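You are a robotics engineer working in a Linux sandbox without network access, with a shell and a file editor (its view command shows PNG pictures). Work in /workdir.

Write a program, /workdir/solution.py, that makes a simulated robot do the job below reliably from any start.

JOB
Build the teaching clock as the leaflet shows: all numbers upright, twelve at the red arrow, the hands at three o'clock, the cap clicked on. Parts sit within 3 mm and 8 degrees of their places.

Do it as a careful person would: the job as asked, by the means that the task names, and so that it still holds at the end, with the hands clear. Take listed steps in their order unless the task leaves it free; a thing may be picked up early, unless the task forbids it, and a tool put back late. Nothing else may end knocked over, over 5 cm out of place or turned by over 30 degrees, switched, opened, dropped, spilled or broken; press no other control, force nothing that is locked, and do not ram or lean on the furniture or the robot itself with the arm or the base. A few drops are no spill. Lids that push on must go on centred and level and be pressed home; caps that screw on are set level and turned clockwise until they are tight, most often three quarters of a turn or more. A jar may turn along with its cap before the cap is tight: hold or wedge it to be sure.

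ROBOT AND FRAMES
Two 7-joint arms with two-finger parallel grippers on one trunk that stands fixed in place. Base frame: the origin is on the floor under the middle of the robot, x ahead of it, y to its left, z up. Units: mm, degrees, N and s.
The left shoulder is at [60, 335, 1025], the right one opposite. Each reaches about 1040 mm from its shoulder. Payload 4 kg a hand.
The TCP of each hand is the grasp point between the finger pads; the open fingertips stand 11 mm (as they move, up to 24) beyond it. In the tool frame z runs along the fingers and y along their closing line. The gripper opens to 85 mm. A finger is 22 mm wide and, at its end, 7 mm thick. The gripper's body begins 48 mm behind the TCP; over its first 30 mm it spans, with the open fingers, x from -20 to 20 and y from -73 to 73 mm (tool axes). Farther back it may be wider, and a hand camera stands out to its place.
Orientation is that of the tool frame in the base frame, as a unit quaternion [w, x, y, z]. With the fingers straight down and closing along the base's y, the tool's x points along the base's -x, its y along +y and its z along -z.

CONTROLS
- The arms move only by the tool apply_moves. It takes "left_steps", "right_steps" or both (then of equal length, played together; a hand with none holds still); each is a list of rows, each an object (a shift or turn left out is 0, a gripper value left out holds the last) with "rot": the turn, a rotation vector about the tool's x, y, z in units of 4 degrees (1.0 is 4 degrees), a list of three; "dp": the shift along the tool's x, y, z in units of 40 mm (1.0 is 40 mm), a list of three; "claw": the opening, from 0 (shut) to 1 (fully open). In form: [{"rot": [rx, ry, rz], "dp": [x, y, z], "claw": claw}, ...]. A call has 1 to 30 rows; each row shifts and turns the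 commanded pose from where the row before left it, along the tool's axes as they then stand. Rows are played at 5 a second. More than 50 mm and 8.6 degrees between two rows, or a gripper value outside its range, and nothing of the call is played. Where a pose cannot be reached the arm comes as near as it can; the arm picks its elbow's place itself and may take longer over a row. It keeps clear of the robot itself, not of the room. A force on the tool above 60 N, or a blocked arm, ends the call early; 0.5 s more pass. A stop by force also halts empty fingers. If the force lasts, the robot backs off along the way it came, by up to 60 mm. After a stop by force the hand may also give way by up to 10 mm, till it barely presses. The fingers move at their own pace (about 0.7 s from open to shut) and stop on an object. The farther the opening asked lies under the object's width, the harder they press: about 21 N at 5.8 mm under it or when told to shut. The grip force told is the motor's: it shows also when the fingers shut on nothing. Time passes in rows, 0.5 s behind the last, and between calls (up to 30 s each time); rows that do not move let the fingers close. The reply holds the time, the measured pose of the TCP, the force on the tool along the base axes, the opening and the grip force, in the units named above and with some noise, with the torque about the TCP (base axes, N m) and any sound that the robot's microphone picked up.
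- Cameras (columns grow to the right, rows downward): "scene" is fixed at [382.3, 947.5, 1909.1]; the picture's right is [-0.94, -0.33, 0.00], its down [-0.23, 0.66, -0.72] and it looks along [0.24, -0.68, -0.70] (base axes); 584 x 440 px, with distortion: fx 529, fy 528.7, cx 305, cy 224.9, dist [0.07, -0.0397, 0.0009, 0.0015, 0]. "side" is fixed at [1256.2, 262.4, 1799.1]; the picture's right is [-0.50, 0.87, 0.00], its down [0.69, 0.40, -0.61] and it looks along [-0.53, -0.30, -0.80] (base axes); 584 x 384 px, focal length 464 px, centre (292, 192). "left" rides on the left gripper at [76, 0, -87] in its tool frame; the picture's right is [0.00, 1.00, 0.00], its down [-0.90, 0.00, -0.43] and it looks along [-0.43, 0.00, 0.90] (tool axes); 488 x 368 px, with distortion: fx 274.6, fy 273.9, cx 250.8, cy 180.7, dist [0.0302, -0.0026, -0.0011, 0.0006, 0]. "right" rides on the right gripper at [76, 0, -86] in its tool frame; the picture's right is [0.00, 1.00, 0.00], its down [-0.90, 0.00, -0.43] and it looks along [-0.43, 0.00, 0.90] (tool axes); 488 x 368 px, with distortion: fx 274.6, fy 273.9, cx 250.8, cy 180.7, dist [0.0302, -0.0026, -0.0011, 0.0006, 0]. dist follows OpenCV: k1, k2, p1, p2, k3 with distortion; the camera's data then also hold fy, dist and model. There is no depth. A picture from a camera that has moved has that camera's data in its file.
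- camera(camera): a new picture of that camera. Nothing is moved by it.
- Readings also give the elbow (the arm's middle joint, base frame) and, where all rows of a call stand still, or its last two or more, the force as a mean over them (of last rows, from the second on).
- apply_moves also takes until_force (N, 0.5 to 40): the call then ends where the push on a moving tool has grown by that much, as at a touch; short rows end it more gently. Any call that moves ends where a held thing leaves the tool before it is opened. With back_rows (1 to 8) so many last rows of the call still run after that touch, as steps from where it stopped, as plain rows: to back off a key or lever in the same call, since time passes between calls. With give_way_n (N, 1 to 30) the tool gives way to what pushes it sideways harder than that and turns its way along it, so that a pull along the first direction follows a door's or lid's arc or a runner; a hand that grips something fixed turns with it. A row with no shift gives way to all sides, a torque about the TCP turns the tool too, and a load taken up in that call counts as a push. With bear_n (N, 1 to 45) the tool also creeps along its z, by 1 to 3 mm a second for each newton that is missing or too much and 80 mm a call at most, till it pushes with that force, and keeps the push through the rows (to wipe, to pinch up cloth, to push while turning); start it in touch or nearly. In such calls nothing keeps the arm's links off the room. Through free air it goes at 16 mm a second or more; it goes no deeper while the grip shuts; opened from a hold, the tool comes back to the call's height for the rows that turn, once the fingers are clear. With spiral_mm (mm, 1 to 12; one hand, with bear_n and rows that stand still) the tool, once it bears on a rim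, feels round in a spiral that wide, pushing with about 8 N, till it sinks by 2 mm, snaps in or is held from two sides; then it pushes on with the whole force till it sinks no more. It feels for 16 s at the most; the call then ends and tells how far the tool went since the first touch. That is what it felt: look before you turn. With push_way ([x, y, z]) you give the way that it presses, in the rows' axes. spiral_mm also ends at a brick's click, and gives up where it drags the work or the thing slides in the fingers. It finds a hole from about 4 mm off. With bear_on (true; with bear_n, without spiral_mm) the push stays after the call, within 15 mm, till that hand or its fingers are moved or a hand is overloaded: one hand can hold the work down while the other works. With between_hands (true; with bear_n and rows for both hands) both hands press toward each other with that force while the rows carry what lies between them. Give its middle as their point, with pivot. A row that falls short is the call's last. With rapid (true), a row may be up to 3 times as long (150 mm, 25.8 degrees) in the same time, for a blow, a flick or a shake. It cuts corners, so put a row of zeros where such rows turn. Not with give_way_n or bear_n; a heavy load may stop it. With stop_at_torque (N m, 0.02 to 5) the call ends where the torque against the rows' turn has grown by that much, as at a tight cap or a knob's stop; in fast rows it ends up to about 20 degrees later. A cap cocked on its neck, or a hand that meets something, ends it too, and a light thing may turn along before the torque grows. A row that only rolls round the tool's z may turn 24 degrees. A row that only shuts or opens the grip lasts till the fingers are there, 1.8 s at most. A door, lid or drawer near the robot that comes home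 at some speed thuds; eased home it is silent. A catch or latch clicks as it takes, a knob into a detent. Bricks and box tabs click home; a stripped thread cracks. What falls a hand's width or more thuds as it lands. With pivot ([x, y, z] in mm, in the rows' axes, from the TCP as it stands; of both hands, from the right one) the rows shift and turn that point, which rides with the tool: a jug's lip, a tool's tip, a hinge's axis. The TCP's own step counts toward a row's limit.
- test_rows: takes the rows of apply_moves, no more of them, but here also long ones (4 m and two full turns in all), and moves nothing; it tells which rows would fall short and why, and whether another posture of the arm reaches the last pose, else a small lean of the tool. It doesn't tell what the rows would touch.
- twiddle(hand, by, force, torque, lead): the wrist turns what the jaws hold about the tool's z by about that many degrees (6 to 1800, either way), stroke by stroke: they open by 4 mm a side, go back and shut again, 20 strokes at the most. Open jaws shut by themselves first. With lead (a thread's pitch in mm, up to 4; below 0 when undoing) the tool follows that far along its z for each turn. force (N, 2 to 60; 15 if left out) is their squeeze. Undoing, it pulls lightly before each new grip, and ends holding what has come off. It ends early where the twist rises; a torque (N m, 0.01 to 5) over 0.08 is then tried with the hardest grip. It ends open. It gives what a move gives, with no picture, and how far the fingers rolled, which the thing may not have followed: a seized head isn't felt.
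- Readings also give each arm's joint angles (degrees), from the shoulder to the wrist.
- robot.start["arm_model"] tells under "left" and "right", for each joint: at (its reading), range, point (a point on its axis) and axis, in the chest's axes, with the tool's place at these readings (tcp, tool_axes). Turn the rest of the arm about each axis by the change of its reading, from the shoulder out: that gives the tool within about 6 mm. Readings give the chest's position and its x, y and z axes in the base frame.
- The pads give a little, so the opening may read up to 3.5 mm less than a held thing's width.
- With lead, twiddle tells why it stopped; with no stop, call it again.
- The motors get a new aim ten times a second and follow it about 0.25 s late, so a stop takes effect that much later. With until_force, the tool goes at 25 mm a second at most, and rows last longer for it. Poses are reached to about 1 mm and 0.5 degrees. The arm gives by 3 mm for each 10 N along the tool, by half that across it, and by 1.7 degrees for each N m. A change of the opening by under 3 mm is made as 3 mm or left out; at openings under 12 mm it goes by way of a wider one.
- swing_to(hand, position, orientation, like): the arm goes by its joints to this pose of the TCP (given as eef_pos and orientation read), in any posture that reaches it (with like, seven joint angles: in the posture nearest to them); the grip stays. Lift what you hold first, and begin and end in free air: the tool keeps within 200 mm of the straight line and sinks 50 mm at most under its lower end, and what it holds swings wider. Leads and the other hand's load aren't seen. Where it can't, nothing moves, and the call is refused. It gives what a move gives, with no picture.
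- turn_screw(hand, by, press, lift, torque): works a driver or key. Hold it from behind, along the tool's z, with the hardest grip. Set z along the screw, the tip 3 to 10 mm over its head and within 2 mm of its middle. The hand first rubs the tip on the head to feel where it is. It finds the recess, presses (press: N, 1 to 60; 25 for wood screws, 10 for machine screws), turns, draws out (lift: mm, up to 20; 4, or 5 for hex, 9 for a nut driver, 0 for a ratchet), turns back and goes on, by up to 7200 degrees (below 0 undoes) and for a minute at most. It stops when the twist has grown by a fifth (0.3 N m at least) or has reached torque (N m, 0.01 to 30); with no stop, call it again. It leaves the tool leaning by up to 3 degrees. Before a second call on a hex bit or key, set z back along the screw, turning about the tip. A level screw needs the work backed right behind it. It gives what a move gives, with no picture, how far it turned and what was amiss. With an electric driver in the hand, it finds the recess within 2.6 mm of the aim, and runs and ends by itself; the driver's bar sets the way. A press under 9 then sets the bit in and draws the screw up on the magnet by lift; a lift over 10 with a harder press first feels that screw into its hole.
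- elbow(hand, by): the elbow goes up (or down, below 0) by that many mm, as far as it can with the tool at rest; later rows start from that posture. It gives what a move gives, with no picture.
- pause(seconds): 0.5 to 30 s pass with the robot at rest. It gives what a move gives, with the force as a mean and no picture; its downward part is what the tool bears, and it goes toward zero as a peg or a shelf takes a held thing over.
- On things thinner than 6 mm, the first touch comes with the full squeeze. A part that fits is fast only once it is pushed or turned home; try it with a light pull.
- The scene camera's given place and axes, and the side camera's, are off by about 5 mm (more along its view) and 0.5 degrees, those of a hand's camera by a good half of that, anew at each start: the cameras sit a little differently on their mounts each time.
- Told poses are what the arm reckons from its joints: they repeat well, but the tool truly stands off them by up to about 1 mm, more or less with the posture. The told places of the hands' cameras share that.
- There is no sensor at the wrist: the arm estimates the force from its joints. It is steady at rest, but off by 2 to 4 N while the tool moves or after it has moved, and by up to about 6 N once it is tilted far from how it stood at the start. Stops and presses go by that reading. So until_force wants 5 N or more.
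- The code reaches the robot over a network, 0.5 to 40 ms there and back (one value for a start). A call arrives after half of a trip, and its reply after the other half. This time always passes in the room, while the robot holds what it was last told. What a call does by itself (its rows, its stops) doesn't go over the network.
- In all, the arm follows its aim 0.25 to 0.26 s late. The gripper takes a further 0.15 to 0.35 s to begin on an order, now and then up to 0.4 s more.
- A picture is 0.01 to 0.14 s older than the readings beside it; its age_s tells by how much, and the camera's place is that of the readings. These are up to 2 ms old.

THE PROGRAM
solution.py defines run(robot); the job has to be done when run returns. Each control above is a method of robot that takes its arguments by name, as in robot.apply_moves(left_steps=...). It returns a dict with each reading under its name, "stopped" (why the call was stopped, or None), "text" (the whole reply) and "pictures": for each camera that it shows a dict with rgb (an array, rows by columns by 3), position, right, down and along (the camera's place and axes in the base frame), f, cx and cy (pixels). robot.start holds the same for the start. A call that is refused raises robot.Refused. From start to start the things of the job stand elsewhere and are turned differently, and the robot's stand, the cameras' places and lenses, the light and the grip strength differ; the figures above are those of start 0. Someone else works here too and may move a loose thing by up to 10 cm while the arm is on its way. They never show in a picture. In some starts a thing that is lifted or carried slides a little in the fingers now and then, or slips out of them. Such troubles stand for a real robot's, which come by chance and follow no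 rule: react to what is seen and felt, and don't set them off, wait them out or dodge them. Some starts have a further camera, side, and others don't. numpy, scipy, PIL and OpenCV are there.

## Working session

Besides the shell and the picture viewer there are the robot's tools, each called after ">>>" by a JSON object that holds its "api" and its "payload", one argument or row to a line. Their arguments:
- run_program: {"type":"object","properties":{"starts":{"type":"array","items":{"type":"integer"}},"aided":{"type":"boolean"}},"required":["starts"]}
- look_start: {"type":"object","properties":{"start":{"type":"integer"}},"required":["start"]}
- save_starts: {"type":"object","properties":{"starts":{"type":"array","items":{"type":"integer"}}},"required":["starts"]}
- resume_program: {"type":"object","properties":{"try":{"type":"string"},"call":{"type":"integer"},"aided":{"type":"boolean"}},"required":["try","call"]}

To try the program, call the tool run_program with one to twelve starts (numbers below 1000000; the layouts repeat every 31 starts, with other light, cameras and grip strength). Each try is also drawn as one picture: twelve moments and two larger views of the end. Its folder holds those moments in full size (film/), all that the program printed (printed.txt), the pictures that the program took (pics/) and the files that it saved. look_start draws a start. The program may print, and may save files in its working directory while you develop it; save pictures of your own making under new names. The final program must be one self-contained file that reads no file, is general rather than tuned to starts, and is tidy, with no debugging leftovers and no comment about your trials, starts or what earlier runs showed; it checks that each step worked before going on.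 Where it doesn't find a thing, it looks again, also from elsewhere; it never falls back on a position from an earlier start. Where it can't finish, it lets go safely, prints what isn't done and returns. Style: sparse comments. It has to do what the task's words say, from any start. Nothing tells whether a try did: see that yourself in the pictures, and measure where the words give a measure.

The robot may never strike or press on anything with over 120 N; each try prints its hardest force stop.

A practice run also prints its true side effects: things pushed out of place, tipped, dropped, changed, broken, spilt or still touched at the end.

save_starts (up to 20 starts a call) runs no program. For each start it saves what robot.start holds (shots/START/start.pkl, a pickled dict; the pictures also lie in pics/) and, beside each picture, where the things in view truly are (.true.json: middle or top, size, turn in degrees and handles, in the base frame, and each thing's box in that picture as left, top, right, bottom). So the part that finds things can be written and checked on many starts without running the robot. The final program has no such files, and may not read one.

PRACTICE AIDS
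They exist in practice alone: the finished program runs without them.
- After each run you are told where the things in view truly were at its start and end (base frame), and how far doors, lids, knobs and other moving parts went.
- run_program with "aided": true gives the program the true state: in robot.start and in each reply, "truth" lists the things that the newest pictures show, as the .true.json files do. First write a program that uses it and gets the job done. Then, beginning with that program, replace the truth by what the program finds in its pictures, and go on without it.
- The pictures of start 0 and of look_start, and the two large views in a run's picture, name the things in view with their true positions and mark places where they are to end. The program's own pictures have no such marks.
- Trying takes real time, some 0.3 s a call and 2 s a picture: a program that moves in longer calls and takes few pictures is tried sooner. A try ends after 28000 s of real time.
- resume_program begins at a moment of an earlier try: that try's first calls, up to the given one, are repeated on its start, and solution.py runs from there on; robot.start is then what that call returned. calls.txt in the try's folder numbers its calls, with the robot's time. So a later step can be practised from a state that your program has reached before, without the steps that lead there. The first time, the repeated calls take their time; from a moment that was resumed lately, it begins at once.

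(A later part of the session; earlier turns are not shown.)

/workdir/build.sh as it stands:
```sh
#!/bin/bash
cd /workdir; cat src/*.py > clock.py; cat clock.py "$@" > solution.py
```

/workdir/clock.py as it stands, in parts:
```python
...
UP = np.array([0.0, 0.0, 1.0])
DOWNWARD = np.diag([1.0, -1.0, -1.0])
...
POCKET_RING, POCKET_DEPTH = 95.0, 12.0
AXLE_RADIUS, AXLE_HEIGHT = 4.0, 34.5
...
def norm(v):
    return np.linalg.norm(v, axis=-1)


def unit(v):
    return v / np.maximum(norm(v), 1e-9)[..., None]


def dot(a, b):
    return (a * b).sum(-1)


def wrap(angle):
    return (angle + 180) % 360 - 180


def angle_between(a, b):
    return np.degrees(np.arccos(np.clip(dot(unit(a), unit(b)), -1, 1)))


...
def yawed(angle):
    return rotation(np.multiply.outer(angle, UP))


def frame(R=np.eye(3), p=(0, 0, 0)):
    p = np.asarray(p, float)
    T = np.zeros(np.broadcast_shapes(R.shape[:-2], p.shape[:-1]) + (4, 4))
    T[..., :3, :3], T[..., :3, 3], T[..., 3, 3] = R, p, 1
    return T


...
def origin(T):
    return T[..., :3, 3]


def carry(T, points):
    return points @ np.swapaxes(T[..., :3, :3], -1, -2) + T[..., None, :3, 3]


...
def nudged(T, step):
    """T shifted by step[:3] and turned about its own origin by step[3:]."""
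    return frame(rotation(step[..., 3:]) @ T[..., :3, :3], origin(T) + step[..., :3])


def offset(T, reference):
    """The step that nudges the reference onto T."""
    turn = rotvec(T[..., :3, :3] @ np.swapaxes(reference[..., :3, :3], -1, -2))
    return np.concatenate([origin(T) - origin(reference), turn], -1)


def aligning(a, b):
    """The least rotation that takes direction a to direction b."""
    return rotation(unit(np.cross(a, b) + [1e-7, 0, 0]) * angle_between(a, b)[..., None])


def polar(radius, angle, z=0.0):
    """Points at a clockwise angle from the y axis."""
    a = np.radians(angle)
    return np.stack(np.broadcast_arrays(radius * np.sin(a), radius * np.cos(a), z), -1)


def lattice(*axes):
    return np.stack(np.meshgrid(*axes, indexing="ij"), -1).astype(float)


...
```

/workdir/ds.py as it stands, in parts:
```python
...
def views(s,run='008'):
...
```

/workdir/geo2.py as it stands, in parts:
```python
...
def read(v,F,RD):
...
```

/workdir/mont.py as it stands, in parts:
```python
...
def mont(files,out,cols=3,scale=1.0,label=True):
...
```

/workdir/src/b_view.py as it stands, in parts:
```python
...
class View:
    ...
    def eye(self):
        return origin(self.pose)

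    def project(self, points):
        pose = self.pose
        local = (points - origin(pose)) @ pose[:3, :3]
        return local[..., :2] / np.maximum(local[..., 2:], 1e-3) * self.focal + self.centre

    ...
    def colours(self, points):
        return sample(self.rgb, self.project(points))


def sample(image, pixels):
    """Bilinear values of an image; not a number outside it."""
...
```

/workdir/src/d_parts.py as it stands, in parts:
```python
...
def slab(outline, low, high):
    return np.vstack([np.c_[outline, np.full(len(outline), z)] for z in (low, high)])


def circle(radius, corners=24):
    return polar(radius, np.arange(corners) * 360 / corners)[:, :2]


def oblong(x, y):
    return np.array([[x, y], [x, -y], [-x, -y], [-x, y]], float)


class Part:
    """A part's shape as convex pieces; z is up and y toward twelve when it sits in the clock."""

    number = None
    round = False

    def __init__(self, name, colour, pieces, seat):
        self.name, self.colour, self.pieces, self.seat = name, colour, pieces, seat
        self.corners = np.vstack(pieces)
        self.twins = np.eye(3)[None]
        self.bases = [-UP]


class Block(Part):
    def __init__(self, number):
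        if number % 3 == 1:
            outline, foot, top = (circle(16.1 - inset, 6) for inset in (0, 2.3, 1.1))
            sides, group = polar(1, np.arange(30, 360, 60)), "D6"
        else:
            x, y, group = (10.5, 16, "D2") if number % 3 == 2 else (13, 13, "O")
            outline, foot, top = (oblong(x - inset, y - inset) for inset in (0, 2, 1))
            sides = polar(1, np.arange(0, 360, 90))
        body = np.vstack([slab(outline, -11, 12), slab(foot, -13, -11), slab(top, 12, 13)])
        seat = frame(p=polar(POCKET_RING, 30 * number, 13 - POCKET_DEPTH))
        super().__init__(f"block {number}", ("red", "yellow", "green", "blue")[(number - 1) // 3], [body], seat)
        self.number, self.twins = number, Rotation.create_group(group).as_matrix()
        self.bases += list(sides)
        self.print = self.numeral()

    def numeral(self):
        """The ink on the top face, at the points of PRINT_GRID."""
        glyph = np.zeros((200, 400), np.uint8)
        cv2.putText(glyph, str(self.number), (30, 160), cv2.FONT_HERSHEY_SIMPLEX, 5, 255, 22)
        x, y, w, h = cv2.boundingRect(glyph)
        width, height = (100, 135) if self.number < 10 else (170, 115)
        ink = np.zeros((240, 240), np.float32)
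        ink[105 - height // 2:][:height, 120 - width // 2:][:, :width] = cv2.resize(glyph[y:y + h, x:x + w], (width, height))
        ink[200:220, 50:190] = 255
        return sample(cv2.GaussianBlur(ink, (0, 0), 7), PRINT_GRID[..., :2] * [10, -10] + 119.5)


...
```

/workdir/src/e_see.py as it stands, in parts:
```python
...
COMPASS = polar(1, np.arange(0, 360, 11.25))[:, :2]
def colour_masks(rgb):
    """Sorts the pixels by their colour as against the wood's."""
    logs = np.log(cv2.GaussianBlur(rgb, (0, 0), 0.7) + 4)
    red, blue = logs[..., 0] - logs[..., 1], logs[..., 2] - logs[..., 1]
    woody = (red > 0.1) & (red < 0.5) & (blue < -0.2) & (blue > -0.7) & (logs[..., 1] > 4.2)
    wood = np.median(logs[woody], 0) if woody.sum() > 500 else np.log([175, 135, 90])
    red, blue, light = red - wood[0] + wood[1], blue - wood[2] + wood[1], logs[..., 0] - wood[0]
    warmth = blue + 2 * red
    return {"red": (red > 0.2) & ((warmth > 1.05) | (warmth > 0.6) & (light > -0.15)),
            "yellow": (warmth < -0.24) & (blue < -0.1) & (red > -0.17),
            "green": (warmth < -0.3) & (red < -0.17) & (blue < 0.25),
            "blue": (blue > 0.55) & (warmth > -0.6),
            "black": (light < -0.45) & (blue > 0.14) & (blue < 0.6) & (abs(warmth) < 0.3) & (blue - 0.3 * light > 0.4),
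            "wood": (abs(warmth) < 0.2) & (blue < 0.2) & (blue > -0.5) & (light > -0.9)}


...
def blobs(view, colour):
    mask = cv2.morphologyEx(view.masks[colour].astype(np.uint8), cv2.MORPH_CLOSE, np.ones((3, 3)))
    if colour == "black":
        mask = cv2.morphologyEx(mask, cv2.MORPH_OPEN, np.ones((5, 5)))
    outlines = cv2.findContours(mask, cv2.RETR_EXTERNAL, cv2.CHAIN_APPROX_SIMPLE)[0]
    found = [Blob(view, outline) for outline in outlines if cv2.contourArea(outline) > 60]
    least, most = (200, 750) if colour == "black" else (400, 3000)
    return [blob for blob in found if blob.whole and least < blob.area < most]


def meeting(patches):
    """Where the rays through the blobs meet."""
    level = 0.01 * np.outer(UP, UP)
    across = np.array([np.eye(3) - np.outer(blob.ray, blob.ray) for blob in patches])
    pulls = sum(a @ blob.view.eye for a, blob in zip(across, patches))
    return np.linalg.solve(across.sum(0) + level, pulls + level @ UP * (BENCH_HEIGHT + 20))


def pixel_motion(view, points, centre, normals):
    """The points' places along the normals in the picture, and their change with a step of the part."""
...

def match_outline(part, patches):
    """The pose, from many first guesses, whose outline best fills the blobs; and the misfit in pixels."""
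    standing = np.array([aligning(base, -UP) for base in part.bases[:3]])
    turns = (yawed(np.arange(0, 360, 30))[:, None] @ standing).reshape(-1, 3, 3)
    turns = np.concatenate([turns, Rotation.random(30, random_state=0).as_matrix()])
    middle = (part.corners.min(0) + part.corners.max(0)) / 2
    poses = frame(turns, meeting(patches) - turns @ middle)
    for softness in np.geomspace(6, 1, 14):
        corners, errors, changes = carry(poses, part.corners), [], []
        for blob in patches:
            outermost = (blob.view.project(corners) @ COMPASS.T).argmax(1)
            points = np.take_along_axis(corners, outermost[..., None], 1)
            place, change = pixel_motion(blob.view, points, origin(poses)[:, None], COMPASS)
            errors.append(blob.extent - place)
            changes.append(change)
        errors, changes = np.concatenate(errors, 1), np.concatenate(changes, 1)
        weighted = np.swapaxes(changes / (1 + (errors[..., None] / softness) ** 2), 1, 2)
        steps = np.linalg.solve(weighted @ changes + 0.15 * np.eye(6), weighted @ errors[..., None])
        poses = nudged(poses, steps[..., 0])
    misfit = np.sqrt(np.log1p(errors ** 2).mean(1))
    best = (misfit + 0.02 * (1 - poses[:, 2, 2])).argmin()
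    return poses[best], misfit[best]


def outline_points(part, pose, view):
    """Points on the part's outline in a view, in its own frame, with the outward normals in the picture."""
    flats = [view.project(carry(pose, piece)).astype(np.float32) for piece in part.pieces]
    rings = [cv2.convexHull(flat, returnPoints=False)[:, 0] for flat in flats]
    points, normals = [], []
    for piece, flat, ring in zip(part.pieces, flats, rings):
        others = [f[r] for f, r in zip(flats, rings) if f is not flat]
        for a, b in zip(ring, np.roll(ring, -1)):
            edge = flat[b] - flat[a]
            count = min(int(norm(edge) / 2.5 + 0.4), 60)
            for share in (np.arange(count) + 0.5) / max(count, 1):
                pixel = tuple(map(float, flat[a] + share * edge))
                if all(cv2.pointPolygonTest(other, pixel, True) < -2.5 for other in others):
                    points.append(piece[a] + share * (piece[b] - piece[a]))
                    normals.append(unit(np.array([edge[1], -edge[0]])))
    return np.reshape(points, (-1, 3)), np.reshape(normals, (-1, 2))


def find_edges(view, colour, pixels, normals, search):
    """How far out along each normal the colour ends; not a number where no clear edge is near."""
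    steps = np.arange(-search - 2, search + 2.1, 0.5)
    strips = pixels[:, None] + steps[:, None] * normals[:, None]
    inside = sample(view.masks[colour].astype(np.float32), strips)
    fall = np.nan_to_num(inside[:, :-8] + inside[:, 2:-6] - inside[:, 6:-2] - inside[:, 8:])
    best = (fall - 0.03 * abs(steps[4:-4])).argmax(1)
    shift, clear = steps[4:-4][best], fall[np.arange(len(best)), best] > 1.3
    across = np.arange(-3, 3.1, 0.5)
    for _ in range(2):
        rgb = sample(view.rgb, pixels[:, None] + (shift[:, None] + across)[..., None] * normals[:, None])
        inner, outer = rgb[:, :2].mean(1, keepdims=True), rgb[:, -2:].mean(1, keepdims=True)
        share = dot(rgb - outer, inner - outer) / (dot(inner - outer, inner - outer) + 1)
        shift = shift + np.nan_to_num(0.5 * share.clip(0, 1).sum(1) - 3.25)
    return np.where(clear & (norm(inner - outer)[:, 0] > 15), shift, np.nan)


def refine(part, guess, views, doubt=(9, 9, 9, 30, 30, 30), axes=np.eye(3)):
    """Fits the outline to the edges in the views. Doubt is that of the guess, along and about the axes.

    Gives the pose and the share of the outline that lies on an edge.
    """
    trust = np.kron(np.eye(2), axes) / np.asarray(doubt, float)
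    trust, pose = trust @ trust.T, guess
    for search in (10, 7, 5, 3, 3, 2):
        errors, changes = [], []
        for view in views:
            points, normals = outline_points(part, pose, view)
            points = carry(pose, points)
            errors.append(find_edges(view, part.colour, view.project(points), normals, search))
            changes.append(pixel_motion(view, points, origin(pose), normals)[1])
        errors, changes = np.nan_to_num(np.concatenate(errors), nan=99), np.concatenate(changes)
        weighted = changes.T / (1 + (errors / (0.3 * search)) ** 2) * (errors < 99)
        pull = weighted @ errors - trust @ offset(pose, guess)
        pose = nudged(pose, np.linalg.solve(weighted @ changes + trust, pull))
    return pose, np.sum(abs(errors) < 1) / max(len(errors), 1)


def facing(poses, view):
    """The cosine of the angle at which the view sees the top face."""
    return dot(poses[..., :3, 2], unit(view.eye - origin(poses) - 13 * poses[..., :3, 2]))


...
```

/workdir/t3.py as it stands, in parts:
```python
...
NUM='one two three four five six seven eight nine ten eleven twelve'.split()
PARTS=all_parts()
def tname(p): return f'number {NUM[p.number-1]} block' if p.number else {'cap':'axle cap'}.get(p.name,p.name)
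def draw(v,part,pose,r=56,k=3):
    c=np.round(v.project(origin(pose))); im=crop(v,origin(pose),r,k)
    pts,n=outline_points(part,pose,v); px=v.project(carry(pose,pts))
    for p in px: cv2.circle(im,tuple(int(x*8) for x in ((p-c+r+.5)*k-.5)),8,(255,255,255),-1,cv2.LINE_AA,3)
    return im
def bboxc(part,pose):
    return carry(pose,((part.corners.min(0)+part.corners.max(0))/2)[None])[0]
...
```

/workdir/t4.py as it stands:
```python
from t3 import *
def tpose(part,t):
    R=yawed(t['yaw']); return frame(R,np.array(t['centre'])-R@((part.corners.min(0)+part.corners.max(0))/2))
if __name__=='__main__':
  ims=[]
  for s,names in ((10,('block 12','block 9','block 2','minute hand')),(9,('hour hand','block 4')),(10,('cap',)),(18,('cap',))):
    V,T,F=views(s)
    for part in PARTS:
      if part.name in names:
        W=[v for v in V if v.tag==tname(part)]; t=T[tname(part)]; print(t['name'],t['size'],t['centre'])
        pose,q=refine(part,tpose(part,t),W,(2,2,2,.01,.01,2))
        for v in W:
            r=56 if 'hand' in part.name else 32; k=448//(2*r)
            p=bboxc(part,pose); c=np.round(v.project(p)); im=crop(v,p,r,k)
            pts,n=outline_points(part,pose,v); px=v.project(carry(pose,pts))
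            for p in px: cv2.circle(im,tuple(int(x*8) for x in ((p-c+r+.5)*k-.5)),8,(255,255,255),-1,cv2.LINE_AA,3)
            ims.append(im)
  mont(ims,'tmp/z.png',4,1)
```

View /workdir/tmp/z.png

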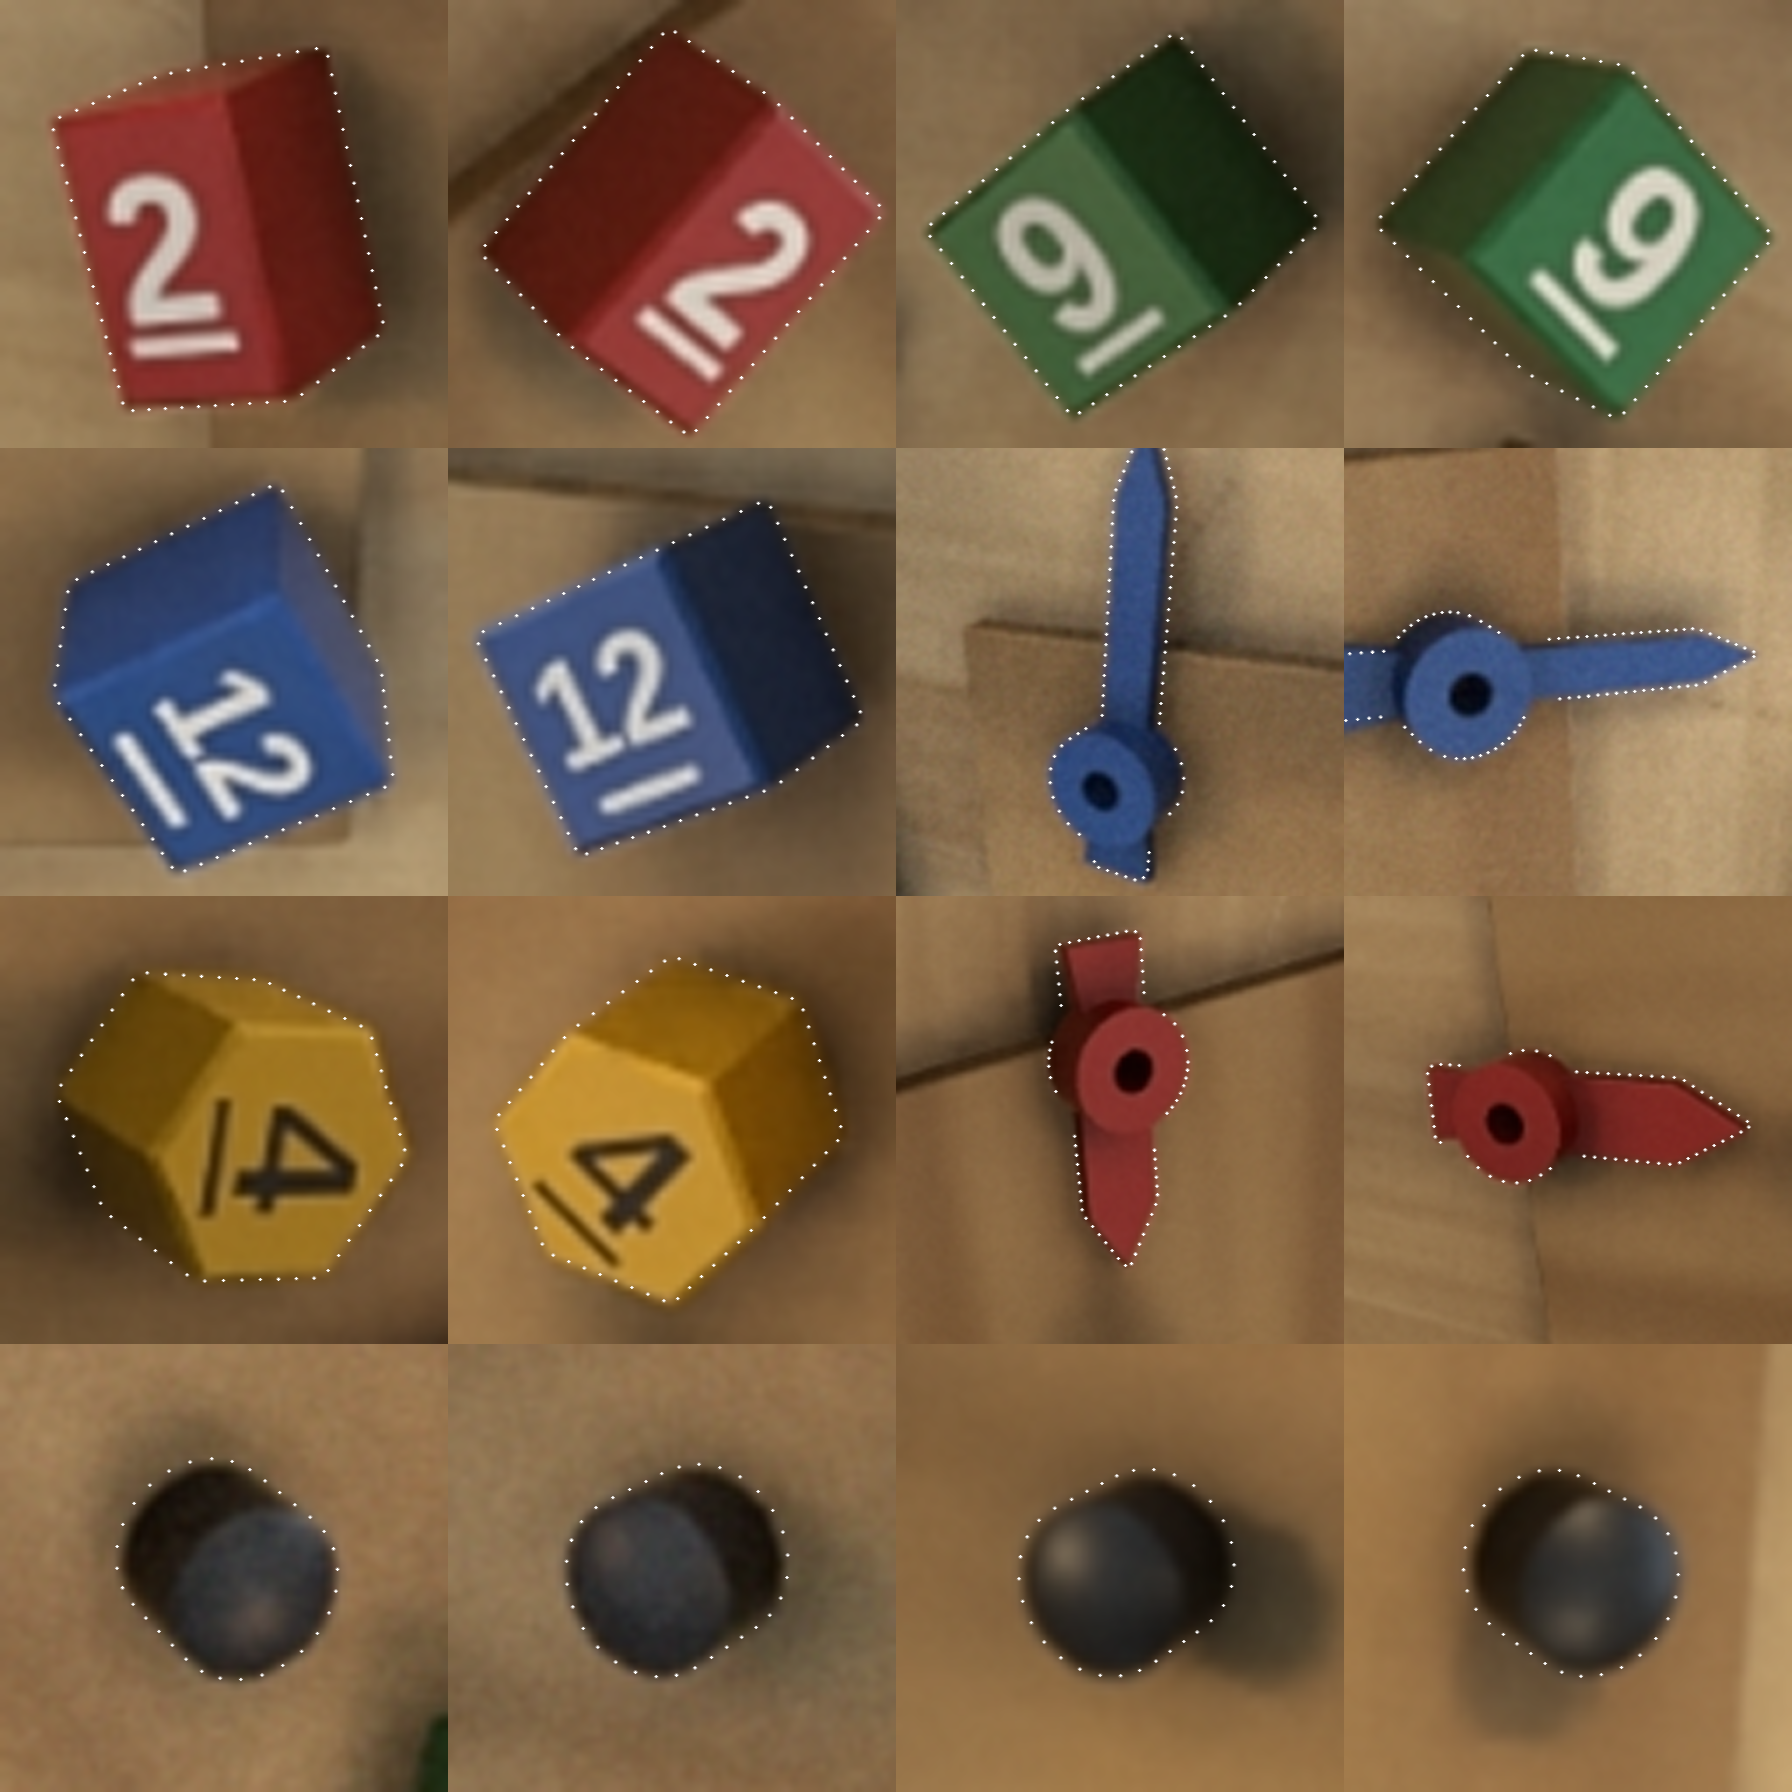

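```bash
cd /workdir && python3 - <<'E'
p='/workdir/src/e_see.py'; s=open(p).read()
s=s.replace('''        rgb = sample(view.rgb, pixels[:, None] + (shift[:, None] + across)[..., None] * normals[:, None])
''','''        strips = pixels[:, None] + (shift[:, None] + across)[..., None] * normals[:, None]
        rgb = sample(view.rgb, strips) ** 2 / 255
''').replace('norm(inner - outer)[:, 0] > 15','norm(inner - outer)[:, 0] > 8')
open(p,'w').write(s)
E
./build.sh ex_collect.py; cat > t5.py <<'E'
from t4 import *
import collections
np.set_printoptions(precision=2)
acc=collections.defaultdict(list)
for s in (5,9,10,18):
    V,T,F=views(s)
    for part in PARTS:
        t=T[tname(part)]
        if t['tilt']!=0: continue
        W=[v for v in V if v.tag==tname(part)]
        pose,q=refine(part,tpose(part,t),W,(2,2,.1,.01,.01,2))
        for v in W:
            pts,n=outline_points(part,pose,v); P=carry(pose,pts)
            e=find_edges(v,part.colour,v.project(P),n,3)*norm(v.eye-origin(pose))/v.focal
            for p,x in zip(pts,e):
                if not np.isfinite(x): continue
                if part.number:
                    cls='top' if p[2]>11.9 else 'bot' if p[2]<-10.9 else 'side'
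                    acc[('shape%d'%(part.number%3),cls)].append(x); acc[(part.colour,cls)].append(x); acc[(f's{s}',v.side)].append(x)
                elif part.name=='cap': acc[('cap',int(round(p[2]/4)*4))].append(x)
                else: acc[(part.name,'hub%d'%round(p[2]/6) if abs(norm(p[:2])-12)<.3 else ('y%03d'%(p[1]//8*8+100),'top' if p[2]>-3 else 'bot'))].append(x)
for k in sorted(acc,key=str): print(k,len(acc[k]),'%.2f %.2f'%(np.median(acc[k]),1.48*np.median(abs(acc[k]-np.median(acc[k])))))
E
python3 t5.py
```

```text
('blue', 'bot') 393 0.24 0.32
('blue', 'side') 248 0.01 0.28
('blue', 'top') 489 0.01 0.22
('cap', -4) 8 0.00 0.17
('cap', -8) 15 -0.15 0.27
('cap', 0) 8 0.06 0.31
('cap', 4) 8 0.12 0.26
('cap', 8) 47 -0.32 0.26
('green', 'bot') 321 0.45 0.46
('green', 'side') 186 0.07 0.26
('green', 'top') 360 0.10 0.21
('hour hand', 'hub-1') 22 -0.16 0.85
('hour hand', 'hub0') 5 -0.62 0.25
('hour hand', 'hub1') 37 0.17 0.15
('hour hand', ('y076', 'bot')) 25 -1.54 0.61
('hour hand', ('y076', 'top')) 24 0.08 0.18
('hour hand', ('y084', 'bot')) 6 -2.80 0.10
('hour hand', ('y084', 'top')) 6 -0.45 0.25
('hour hand', ('y108', 'bot')) 4 -0.02 0.30
('hour hand', ('y108', 'top')) 6 0.22 0.81
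('hour hand', ('y116', 'bot')) 12 -1.35 0.77
('hour hand', ('y116', 'top')) 17 0.05 0.48
('hour hand', ('y124', 'bot')) 11 -1.47 0.49
('hour hand', ('y124', 'top')) 17 0.01 0.36
('hour hand', ('y132', 'bot')) 21 -1.42 0.43
('hour hand', ('y132', 'top')) 18 0.04 0.25
('hour hand', ('y140', 'bot')) 13 -0.88 0.88
('hour hand', ('y140', 'top')) 10 0.07 0.30
('minute hand', 'hub-1') 75 -0.19 0.42
('minute hand', 'hub0') 13 -0.58 0.38
('minute hand', 'hub1') 94 0.11 0.32
('minute hand', ('y076', 'bot')) 49 -0.19 1.05
('minute hand', ('y076', 'top')) 37 0.88 1.16
('minute hand', ('y084', 'bot')) 11 0.56 0.48
('minute hand', ('y084', 'top')) 9 1.51 0.30
('minute hand', ('y108', 'bot')) 8 -0.67 0.73
('minute hand', ('y108', 'top')) 7 0.02 0.10
('minute hand', ('y116', 'bot')) 23 -1.71 0.63
('minute hand', ('y116', 'top')) 19 -0.16 0.19
('minute hand', ('y124', 'bot')) 30 -1.52 0.41
('minute hand', ('y124', 'top')) 31 -0.20 0.21
('minute hand', ('y132', 'bot')) 30 -1.39 0.46
('minute hand', ('y132', 'top')) 30 -0.22 0.15
('minute hand', ('y140', 'bot')) 32 -1.31 0.67
('minute hand', ('y140', 'top')) 32 -0.17 0.14
('minute hand', ('y148', 'bot')) 31 -1.05 0.65
('minute hand', ('y148', 'top')) 29 -0.23 0.15
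('minute hand', ('y156', 'bot')) 27 -0.80 0.48
('minute hand', ('y156', 'top')) 38 -0.05 0.22
('minute hand', ('y164', 'bot')) 9 -0.27 0.37
('minute hand', ('y164', 'top')) 12 0.14 0.21
('red', 'bot') 319 -0.01 0.46
('red', 'side') 201 -0.03 0.32
('red', 'top') 427 -0.06 0.33
('s10', 'left') 748 0.01 0.34
('s10', 'right') 599 -0.03 0.36
('s18', 'left') 587 0.06 0.41
('s18', 'right') 445 -0.03 0.32
('s5', 'left') 381 -0.07 0.46
('s5', 'right') 465 -0.06 0.42
('s9', 'left') 467 0.01 0.40
('s9', 'right') 480 0.10 0.30
('shape0', 'bot') 493 0.05 0.52
('shape0', 'side') 306 -0.04 0.31
('shape0', 'top') 647 -0.02 0.29
('shape1', 'bot') 490 0.15 0.56
('shape1', 'side') 309 -0.04 0.43
('shape1', 'top') 568 -0.01 0.28
('shape2', 'bot') 490 0.05 0.60
('shape2', 'side') 282 -0.02 0.33
('shape2', 'top') 587 0.00 0.29
('yellow', 'bot') 440 -0.28 0.50
('yellow', 'side') 262 -0.20 0.63
('yellow', 'top') 526 -0.11 0.32
```

```bash
cd /workdir && python3 - <<'E'
p='/workdir/src/d_parts.py'; s=open(p).read()
a=s.index('class Part:'); 
s=s[:a]+'''class Part:
    """A part's shape as convex pieces; z is up and y toward twelve when it sits in the clock.

    Its twins are the turns that leave the shape as it is; only the mark on one face tells them apart.
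    """

    twins = np.eye(3)[None]
    bases = [-UP]
    mark = None

    def __init__(self, name, colour, pieces, seat):
        self.name, self.colour, self.pieces, self.seat = name, colour, pieces, seat
        self.corners = np.vstack(pieces)


class Block(Part):
    def __init__(self, number):
        if number % 3 == 1:
            outline, foot, top = (circle(16.1 - inset, 6) for inset in (0, 2.3, 1.1))
            sides, group = polar(1, np.arange(30, 360, 60)), "D6"
        else:
            x, y, group = (10.5, 16, "D2") if number % 3 == 2 else (13, 13, "O")
            outline, foot, top = (oblong(x - inset, y - inset) for inset in (0, 2, 1))
            sides = polar(1, np.arange(0, 360, 90))
        body = np.vstack([slab(outline, -11, 12), slab(foot, -13, -11), slab(top, 12, 13)])
        seat = frame(p=polar(POCKET_RING, 30 * number, 13 - POCKET_DEPTH))
        super().__init__(f"block {number}", ("red", "yellow", "green", "blue")[(number - 1) // 3], [body], seat)
        self.twins, self.bases = Rotation.create_group(group).as_matrix(), [-UP, *sides]
        points = lattice(np.arange(-9, 9.1, 0.75), np.arange(-11.25, 11.3, 0.75), [13]).reshape(-1, 3)
        ink = sample(numeral(number), points[:, :2] * [10, -10] + 119.5)
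        self.mark = points, -ink if self.colour == "yellow" else ink


class Pointer(Part):
    def __init__(self, name, colour, length, half, tail, angle, level):
        blade = np.array([[0, length], [half, length - 14], [half, 0], [-half, 0], [-half, length - 14]])
        pieces = [slab(circle(12), -6, 6), slab(blade, -3, -2.5), slab(oblong(tail, 11.5) - [0, 11.5], -3, -2.5)]
        super().__init__(name, colour, pieces, frame(yawed(-angle), UP * (level + 6)))


class Cap(Part):
    twins = np.array([np.eye(3), DOWNWARD])
    bases = [-UP, polar(1, 0)]

    def __init__(self):
        body = np.vstack([slab(circle(10), -8, 5.5), slab(circle(6), 6, 7.2), slab(circle(2), 6, 8)])
        super().__init__("cap", "black", [body], frame(p=UP * 33))
        points = polar(np.array([[1], [2.5], [6], [7.5]]), np.arange(0, 360, 20), -8).reshape(-1, 3)
        self.mark = points, 1.0 * (norm(points[:, :2]) > AXLE_RADIUS)


def numeral(number):
    """An underlined number as it is printed on a block, at ten pixels to the mm."""
    glyph = np.zeros((200, 400), np.uint8)
    cv2.putText(glyph, str(number), (30, 160), cv2.FONT_HERSHEY_SIMPLEX, 5, 255, 22)
    x, y, w, h = cv2.boundingRect(glyph)
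    width, height = (100, 135) if number < 10 else (170, 115)
    top, left = 105 - height // 2, 120 - width // 2
    ink = np.zeros((240, 240), np.float32)
    ink[top:top + height, left:left + width] = cv2.resize(glyph[y:y + h, x:x + w], (width, height))
    ink[200:220, 50:190] = 255
    return cv2.GaussianBlur(ink, (0, 0), 7)


def all_parts():
    hands = [Pointer("hour hand", "red", 46, 8, 8, 90, 0), Pointer("minute hand", "blue", 69, 5.3, 7, 0, 12)]
    return [Block(number) for number in range(1, 13)] + hands + [Cap()]


'''
open(p,'w').write(s)
p='/workdir/src/e_see.py'; s=open(p).read()
s=s.replace('''"blue": (blue > 0.55) & (warmth > -0.6),''','''"blue": ((blue > 0.55) | (blue > 0.4) & (red < -0.36)) & (warmth > -0.6),''')
s=s.replace('''"black": (light < -0.45) & (blue > 0.14) & (blue < 0.6) & (abs(warmth) < 0.3) & (blue - 0.3 * light > 0.4),''',
'''"black": (light < -0.35) & (blue < 0.6) & (abs(warmth) < 0.35) & (blue - 0.35 * light > 0.38),''')
a=s.index('def match_outline'); b=s.index('def outline_points')
s=s[:a]+'''def rough_poses(part, patches):
    """The few poses, out of many first guesses, whose outlines best fill the blobs."""
    standing = np.array([aligning(base, -UP) for base in part.bases[:3]])
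    turns = (yawed(np.arange(0, 360, 30))[:, None] @ standing).reshape(-1, 3, 3)
    turns = np.concatenate([turns, Rotation.random(30, random_state=0).as_matrix()])
    middle = (part.corners.min(0) + part.corners.max(0)) / 2
    poses = frame(turns, meeting(patches) - turns @ middle)
    for softness in np.geomspace(6, 1, 14):
        corners, errors, changes = carry(poses, part.corners), [], []
        for blob in patches:
            outermost = (blob.view.project(corners) @ COMPASS.T).argmax(1)
            points = np.take_along_axis(corners, outermost[..., None], 1)
            place, change = pixel_motion(blob.view, points, origin(poses)[:, None], COMPASS)
            errors.append(blob.extent - place)
            changes.append(change)
        errors, changes = np.concatenate(errors, 1), np.concatenate(changes, 1)
        errors -= np.median(errors, 1, keepdims=True).clip(-1.2, 0.6)
        weighted = np.swapaxes(changes / (1 + (errors[..., None] / softness) ** 2), 1, 2)
        steps = np.linalg.solve(weighted @ changes + 0.15 * np.eye(6), weighted @ errors[..., None])
        poses = nudged(poses, steps[..., 0])
    misfit, chosen = np.log1p(errors ** 2).mean(1), []
    for pose in poses[misfit.argsort()][:np.sum(misfit < misfit.min() + 0.5)]:
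        if all(norm(offset(other @ frame(part.twins), pose)).min() > 12 for other in chosen):
            chosen.append(pose)
    return chosen[:3]


'''+s[b:]
s=s.replace('''    inside = sample(view.masks[colour].astype(np.float32), strips)
''','''    if colour == "black":
        inside = -2 * np.log(sample(view.rgb, strips)[..., 0] + 10)
    else:
        inside = sample(view.masks[colour].astype(np.float32), strips)
''')
s=s.replace("return pose, np.sum(abs(errors) < 1) / max(len(errors), 1)","return pose, np.exp(-errors ** 2 / 2).sum() / max(len(errors), 1)")
a=s.index('def facing')
s=s[:a]+'''def facing(part, poses, eyes):
    """The cosine of the angle at which the marked face is seen."""
    middle = part.mark[0].mean(0)
    return dot(poses[..., :3, :3] @ unit(middle), unit(eyes - carry(poses, middle[None])[..., 0, :]))


def legibility(part, poses, views):
    """How well the mark shows at each pose, and how squarely its face was seen."""
    points, ink = part.mark
    wanted, total, weight = unit(ink - ink.mean()), 0, 0
    for view in views:
        grey = view.colours(carry(poses, points))[..., int(part.colour == "red")]
        grey = grey / grey.mean(-1, keepdims=True) - 1
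        match = grey @ wanted / np.hypot(norm(grey), 0.06 * len(ink) ** 0.5)
        shown = (facing(part, poses, view.eye) - 0.15).clip(0) * np.isfinite(match)
        total, weight = total + shown * np.nan_to_num(match), weight + shown
    return total / (weight + 0.03), weight


class Sighting:
    """A part's pose as the views show it. Until its mark is read, it may be any of the open twins."""

    def __init__(self, part, guess, views):
        self.part, self.read, self.open = part, True, []
        self.pose, self.fit = refine(part, guess, views)
        self.score = self.fit
        if part.mark is not None:
            twins = self.pose @ frame(part.twins)
            match, shown = legibility(part, twins, views)
            self.read = match.max() > 0.45 and match.max() > np.sort(match)[-2] + 0.08
            odds = match if self.read else match - 2 * shown + 0.02 * abs(twins[:, 2, 2]) * -1
            self.pose, self.fit = refine(part, twins[odds.argmax()], views)
            self.open = [] if self.read else twins[(shown < 0.25) | (match > 0.3)]
            self.score = self.fit + 0.4 * (max(match.max(), 0.2) - 0.2) - 0.2 * (not self.read and not len(self.open))


def identify(parts, patches, views):
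    """Sightings of the blobs as each of the parts, the likeliest first."""
    sightings = [Sighting(part, pose, views) for part in parts for pose in rough_poses(part, patches)]
    return sorted(sightings, key=lambda sighting: -sighting.score)


'''
open(p,'w').write(s)
E
./build.sh ex_collect.py; python3 - <<'E'
s=open('/workdir/t3.py').read()
s=s.replace("def tname(p): return f'number {NUM[p.number-1]} block' if p.number else","def tname(p): return f'number {NUM[int(p.name[6:])-1]} block' if 'block' in p.name else")
a=s.index("        fits={")
s=s[:a]+'''        S=identify([p for p in PARTS if p.colour==part.colour],B,W); g=S[0]; pose=g.pose
        oth=[x.score for x in S if x.part is not part]+[0]; alt=[x.score for x in S[1:] if x.part is part and norm(offset(x.pose,pose))>12]+[0]
        yaw=np.degrees(np.arctan2(pose[1,0],pose[0,0]))
        print(s,f'{part.name:11s}', '' if g.part is part else 'WRONG', f'fit {g.fit:.2f} sc {g.score:.2f} oth {oth[0]:.2f} alt {alt[0]:.2f}','' if g.read else f'open{len(g.open)}',bboxc(part,pose)-c,f'tilt {angle_between(pose[:3,2],UP):.1f}/{t["tilt"]} dy {wrap(yaw-t["yaw"]):.1f} t {time.time()-t0:.1f}')
        ims+=[draw(v,part,pose,48,2) for v in W]
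    mont(ims,f'tmp/fit{s}.png',10,1)
'''
open('/workdir/t3.py','w').write(s)
E
python3 t3.py
```

```text
5 block 1      fit 0.83 sc 0.96 oth 0.48 alt 0.00  [ 0.1  0.2 -0.1] tilt 1.5/0 dy 0.2 t 0.5
5 block 2      fit 0.76 sc 1.00 oth 0.52 alt 0.62  [ 0.9 -0.9  2.1] tilt 25.5/21 dy -0.9 t 0.5
5 block 3      fit 0.66 sc 0.88 oth 0.48 alt 0.00  [ 0.5 -0.5  0.3] tilt 3.1/0 dy 1.0 t 0.5
5 block 4      fit 0.75 sc 0.92 oth 0.52 alt 0.00  [ 0.1 -0.4  0. ] tilt 1.0/0 dy -0.2 t 0.3
5 block 5      fit 0.73 sc 0.96 oth 0.40 alt 0.45  [-0.4  0.1  0.1] tilt 2.6/0 dy -0.3 t 0.5
5 block 6      fit 0.81 sc 0.93 oth 0.74 alt 0.00 open18 [-0.3 -0.5  0. ] tilt 87.4/0 dy -163.3 t 0.4
5 block 7      fit 0.88 sc 0.88 oth 0.55 alt 0.87 open12 [-0.2 -0.7 -0.1] tilt 90.6/90 dy 160.1 t 0.4
5 block 8      fit 0.87 sc 1.11 oth 0.51 alt 0.72  [-0.1 -0.5 -1. ] tilt 22.3/23 dy -1.0 t 0.4
5 block 9      fit 0.91 sc 1.10 oth 0.77 alt 0.00  [-0.  -1.1 -0. ] tilt 89.8/90 dy -1.0 t 0.4
5 block 10     fit 0.90 sc 1.12 oth 0.55 alt 0.53  [-0.1  0.1 -0.6] tilt 0.4/0 dy -0.1 t 0.6
5 block 11     fit 0.71 sc 0.71 oth 0.59 alt 0.55 open4 [0.4 0.2 0.6] tilt 88.2/90 dy 141.2 t 0.5
5 block 12     fit 0.85 sc 1.07 oth 0.76 alt 0.00  [ 0.1 -0.5 -0.5] tilt 0.7/0 dy -0.9 t 0.4
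5 hour hand    fit 0.79 sc 0.79 oth 0.35 alt 0.68  [ 0.2 -1.2  1.3] tilt 1.5/0 dy 0.8 t 0.5
5 minute hand  fit 0.86 sc 0.86 oth 0.35 alt 0.67  [-0.6  0.6  1.1] tilt 0.6/0 dy -0.2 t 0.6
5 cap          fit 0.86 sc 1.00 oth 0.00 alt 1.00  [-1.1 -0.6  0.7] tilt 78.2/86 dy 165.4 t 0.2
9 block 1      fit 0.73 sc 0.87 oth 0.53 alt 0.46  [-0.2 -0.3  0.4] tilt 25.2/24 dy -1.0 t 0.5
9 block 2      fit 0.89 sc 1.12 oth 0.49 alt 0.38  [-0.   0.3  0.4] tilt 2.4/0 dy 0.4 t 0.5
9 block 3      fit 0.81 sc 0.98 oth 0.68 alt 0.00  [ 0.6  0.1 -0.1] tilt 2.7/0 dy -0.2 t 0.4
9 block 4      fit 0.77 sc 0.92 oth 0.67 alt 0.00  [0.2 0.6 0.6] tilt 1.6/0 dy -0.5 t 0.4
9 block 5      fit 0.88 sc 1.10 oth 0.57 alt 0.65  [0.6 0.6 0.6] tilt 27.0/28 dy 0.9 t 0.4
9 block 6      fit 0.79 sc 1.00 oth 0.58 alt 0.00  [ 0.4 -0.3  1. ] tilt 23.5/22 dy 0.5 t 0.4
9 block 7      fit 0.81 sc 1.06 oth 0.57 alt 0.00  [ 0.1 -0.1 -0. ] tilt 26.0/27 dy -0.3 t 0.4
9 block 8      fit 0.86 sc 1.11 oth 0.56 alt 0.78  [ 0.1  0.3 -0.1] tilt 1.2/0 dy 0.6 t 0.4
9 block 9      fit 0.85 sc 1.10 oth 0.69 alt 0.00  [ 0.6  0.5 -0.4] tilt 1.9/0 dy 1.0 t 0.3
9 block 10     fit 0.84 sc 1.06 oth 0.50 alt 0.00  [ 0.5 -0.1 -0.1] tilt 1.3/0 dy 0.2 t 0.5
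9 block 11     fit 0.80 sc 0.93 oth 0.59 alt 0.80  [ 0.3  0.5 -0.1] tilt 1.1/0 dy -0.1 t 0.5
9 block 12     fit 0.77 sc 0.99 oth 0.50 alt 0.00  [0.5 0.7 0.4] tilt 1.7/0 dy -0.5 t 0.4
9 hour hand    fit 0.84 sc 0.84 oth 0.30 alt 0.69  [0.8 0.3 0.5] tilt 3.8/0 dy 0.9 t 0.6
9 minute hand  fit 0.85 sc 0.85 oth 0.34 alt 0.72  [ 0.2 -0.5  0.4] tilt 0.9/0 dy 0.2 t 0.5
9 cap          fit 0.72 sc 0.72 oth 0.00 alt 0.72 open1 [ 0.6  2.7 -0.2] tilt 21.5/180 dy 59.2 t 0.2
10 block 1      fit 0.88 sc 1.04 oth 0.57 alt 0.00  [ 1.1 -0.1 -0. ] tilt 3.2/0 dy 0.9 t 0.4
10 block 2      fit 0.91 sc 1.15 oth 0.50 alt 0.85  [ 0.3  0.8 -0. ] tilt 1.3/0 dy -0.6 t 0.5
10 block 3      fit 0.69 sc 0.91 oth 0.48 alt 0.00  [ 1.1  0.5 -0.6] tilt 0.8/0 dy -0.0 t 0.5
10 block 4      fit 0.86 sc 1.05 oth 0.56 alt 0.71  [ 0.   0.7 -0.2] tilt 3.1/0 dy 1.5 t 0.5
10 block 5      fit 0.82 sc 1.03 oth 0.60 alt 0.68  [-0.4  0.1 -0.1] tilt 3.0/0 dy -0.9 t 0.4
10 block 6      fit 0.82 sc 1.03 oth 0.80 alt 0.00  [ 0.9 -0.5  0.1] tilt 0.6/0 dy 0.2 t 0.3
10 block 7      fit 0.78 sc 1.03 oth 0.51 alt 0.00  [ 0.4  0.2 -0.3] tilt 0.6/0 dy -1.6 t 0.4
10 block 8      fit 0.88 sc 1.14 oth 0.49 alt 0.81  [ 0.6 -0.1  0.1] tilt 0.7/0 dy 0.1 t 0.4
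10 block 9      fit 0.84 sc 1.10 oth 0.75 alt 0.00  [ 0.4  0.3 -0.3] tilt 1.3/0 dy -0.2 t 0.3
10 block 10     fit 0.86 sc 1.05 oth 0.47 alt 0.00  [ 0.4  0.2 -0.6] tilt 1.3/0 dy 0.6 t 0.5
10 block 11     fit 0.72 sc 0.80 oth 0.44 alt 0.48 open1 [ 0.8 -0.4  0.2] tilt 90.7/90 dy -0.7 t 0.5
10 block 12     fit 0.90 sc 1.15 oth 0.81 alt 0.00  [-0.2  0.7 -0.2] tilt 1.3/0 dy 0.1 t 0.4
10 hour hand    fit 0.81 sc 0.81 oth 0.29 alt 0.70  [0.2 0.  1.3] tilt 26.4/25 dy 0.8 t 0.5
10 minute hand  fit 0.83 sc 0.83 oth 0.36 alt 0.66  [ 0.4 -0.1  0.1] tilt 1.2/0 dy -0.5 t 0.6
10 cap          fit 0.99 sc 0.99 oth 0.00 alt 0.99 open1 [ 0.9  0.5 -0.4] tilt 2.8/0 dy -148.7 t 0.1
18 block 1      fit 0.75 sc 0.86 oth 0.53 alt 0.80  [ 0.1 -0.5  0.1] tilt 89.4/90 dy 77.9 t 0.6
18 block 2      fit 0.82 sc 1.05 oth 0.45 alt 0.63  [ 0.4 -0.3 -0.2] tilt 3.1/0 dy -0.1 t 0.6
18 block 3      fit 0.72 sc 0.72 oth 0.55 alt 0.59 open16 [-0.  -0.4  0.5] tilt 88.5/90 dy -70.8 t 0.5
18 block 4      fit 0.84 sc 0.99 oth 0.53 alt 0.00  [ 0.5 -1.   0.2] tilt 0.9/0 dy 1.4 t 0.4
18 block 5      fit 0.76 sc 0.97 oth 0.46 alt 0.47  [ 0.   0.4 -0.4] tilt 3.6/0 dy 1.1 t 0.4
18 block 6      fit 0.86 sc 1.08 oth 0.79 alt 0.00  [ 1.  -0.1  0.2] tilt 2.0/0 dy -0.7 t 0.4
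18 block 7      fit 0.88 sc 1.14 oth 0.59 alt 0.00  [0.  0.4 0.1] tilt 0.3/0 dy -0.0 t 0.4
18 block 8      fit 0.82 sc 1.07 oth 0.45 alt 0.58  [-0.3  0.1 -0.1] tilt 2.1/0 dy -0.5 t 0.4
18 block 9      fit 0.81 sc 0.81 oth 0.65 alt 0.00 open12 [-0.7  0.3 -0.1] tilt 92.4/90 dy -100.1 t 0.4
18 block 10     fit 0.80 sc 1.04 oth 0.45 alt 0.54  [-0.6 -1.3 -0.5] tilt 1.2/0 dy -0.9 t 0.5
18 block 11     fit 0.74 sc 0.89 oth 0.42 alt 0.20  [-0.8 -0.8 -0.2] tilt 2.7/0 dy -0.5 t 0.6
18 block 12     fit 0.84 sc 1.01 oth 0.73 alt 0.00  [-0.3 -0.4 -0.2] tilt 1.0/0 dy -0.4 t 0.5
18 hour hand    fit 0.73 sc 0.73 oth 0.27 alt 0.59  [ 0.7  0.6 -0.4] tilt 19.9/20 dy 0.5 t 0.6
18 minute hand  fit 0.84 sc 0.84 oth 0.30 alt 0.69  [ 0.1 -0.6 -0.1] tilt 3.1/0 dy -0.4 t 0.6
18 cap          fit 0.92 sc 0.94 oth 0.00 alt 0.94 open1 [ 0.4 -0.1 -1.1] tilt 0.2/0 dy 39.1 t 0.2
```

```bash
cd /workdir && cat > t6.py <<'E'
from t4 import *
import collections
acc=collections.defaultdict(list)
G=lattice((np.arange(240)-119.5)/10,(119.5-np.arange(240))/10,[13])[:,:,0].transpose(1,0,2)
for s in (5,9,10,18):
    V,T,F=views(s)
    for part in PARTS[:12]:
        t=T[tname(part)]
        if t['tilt']!=0: continue
        W=[v for v in V if v.tag==tname(part)]
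        pose,q=refine(part,tpose(part,t),W,(2,2,.3,.01,.01,.3))
        for v in W:
            g=v.colours(carry(pose,G))[...,int(part.colour=='red')]**2
            c=g[30:210,50:190]; lo,hi=np.percentile(c,[3,97]); g=(g-lo)/(hi-lo)
            acc[part.name].append(1-g if part.colour=='yellow' else g)
ims=[];im2=[];A={}
for n,p in enumerate(PARTS[:12]):
    a=np.mean(acc[p.name],0); A[n+1]=a; g=(a.clip(0,1)*255).astype(np.uint8); t=numeral(n+1).astype(np.uint8)
    ims.append(np.dstack([g]*3)); im2.append(np.dstack([g,g,t]))
pickle.dump(A,open('tmp/glyphs.pkl','wb'))
mont(ims+im2,'tmp/z.png',6,1)
E
python3 t6.py
```

```text
(no output)
```

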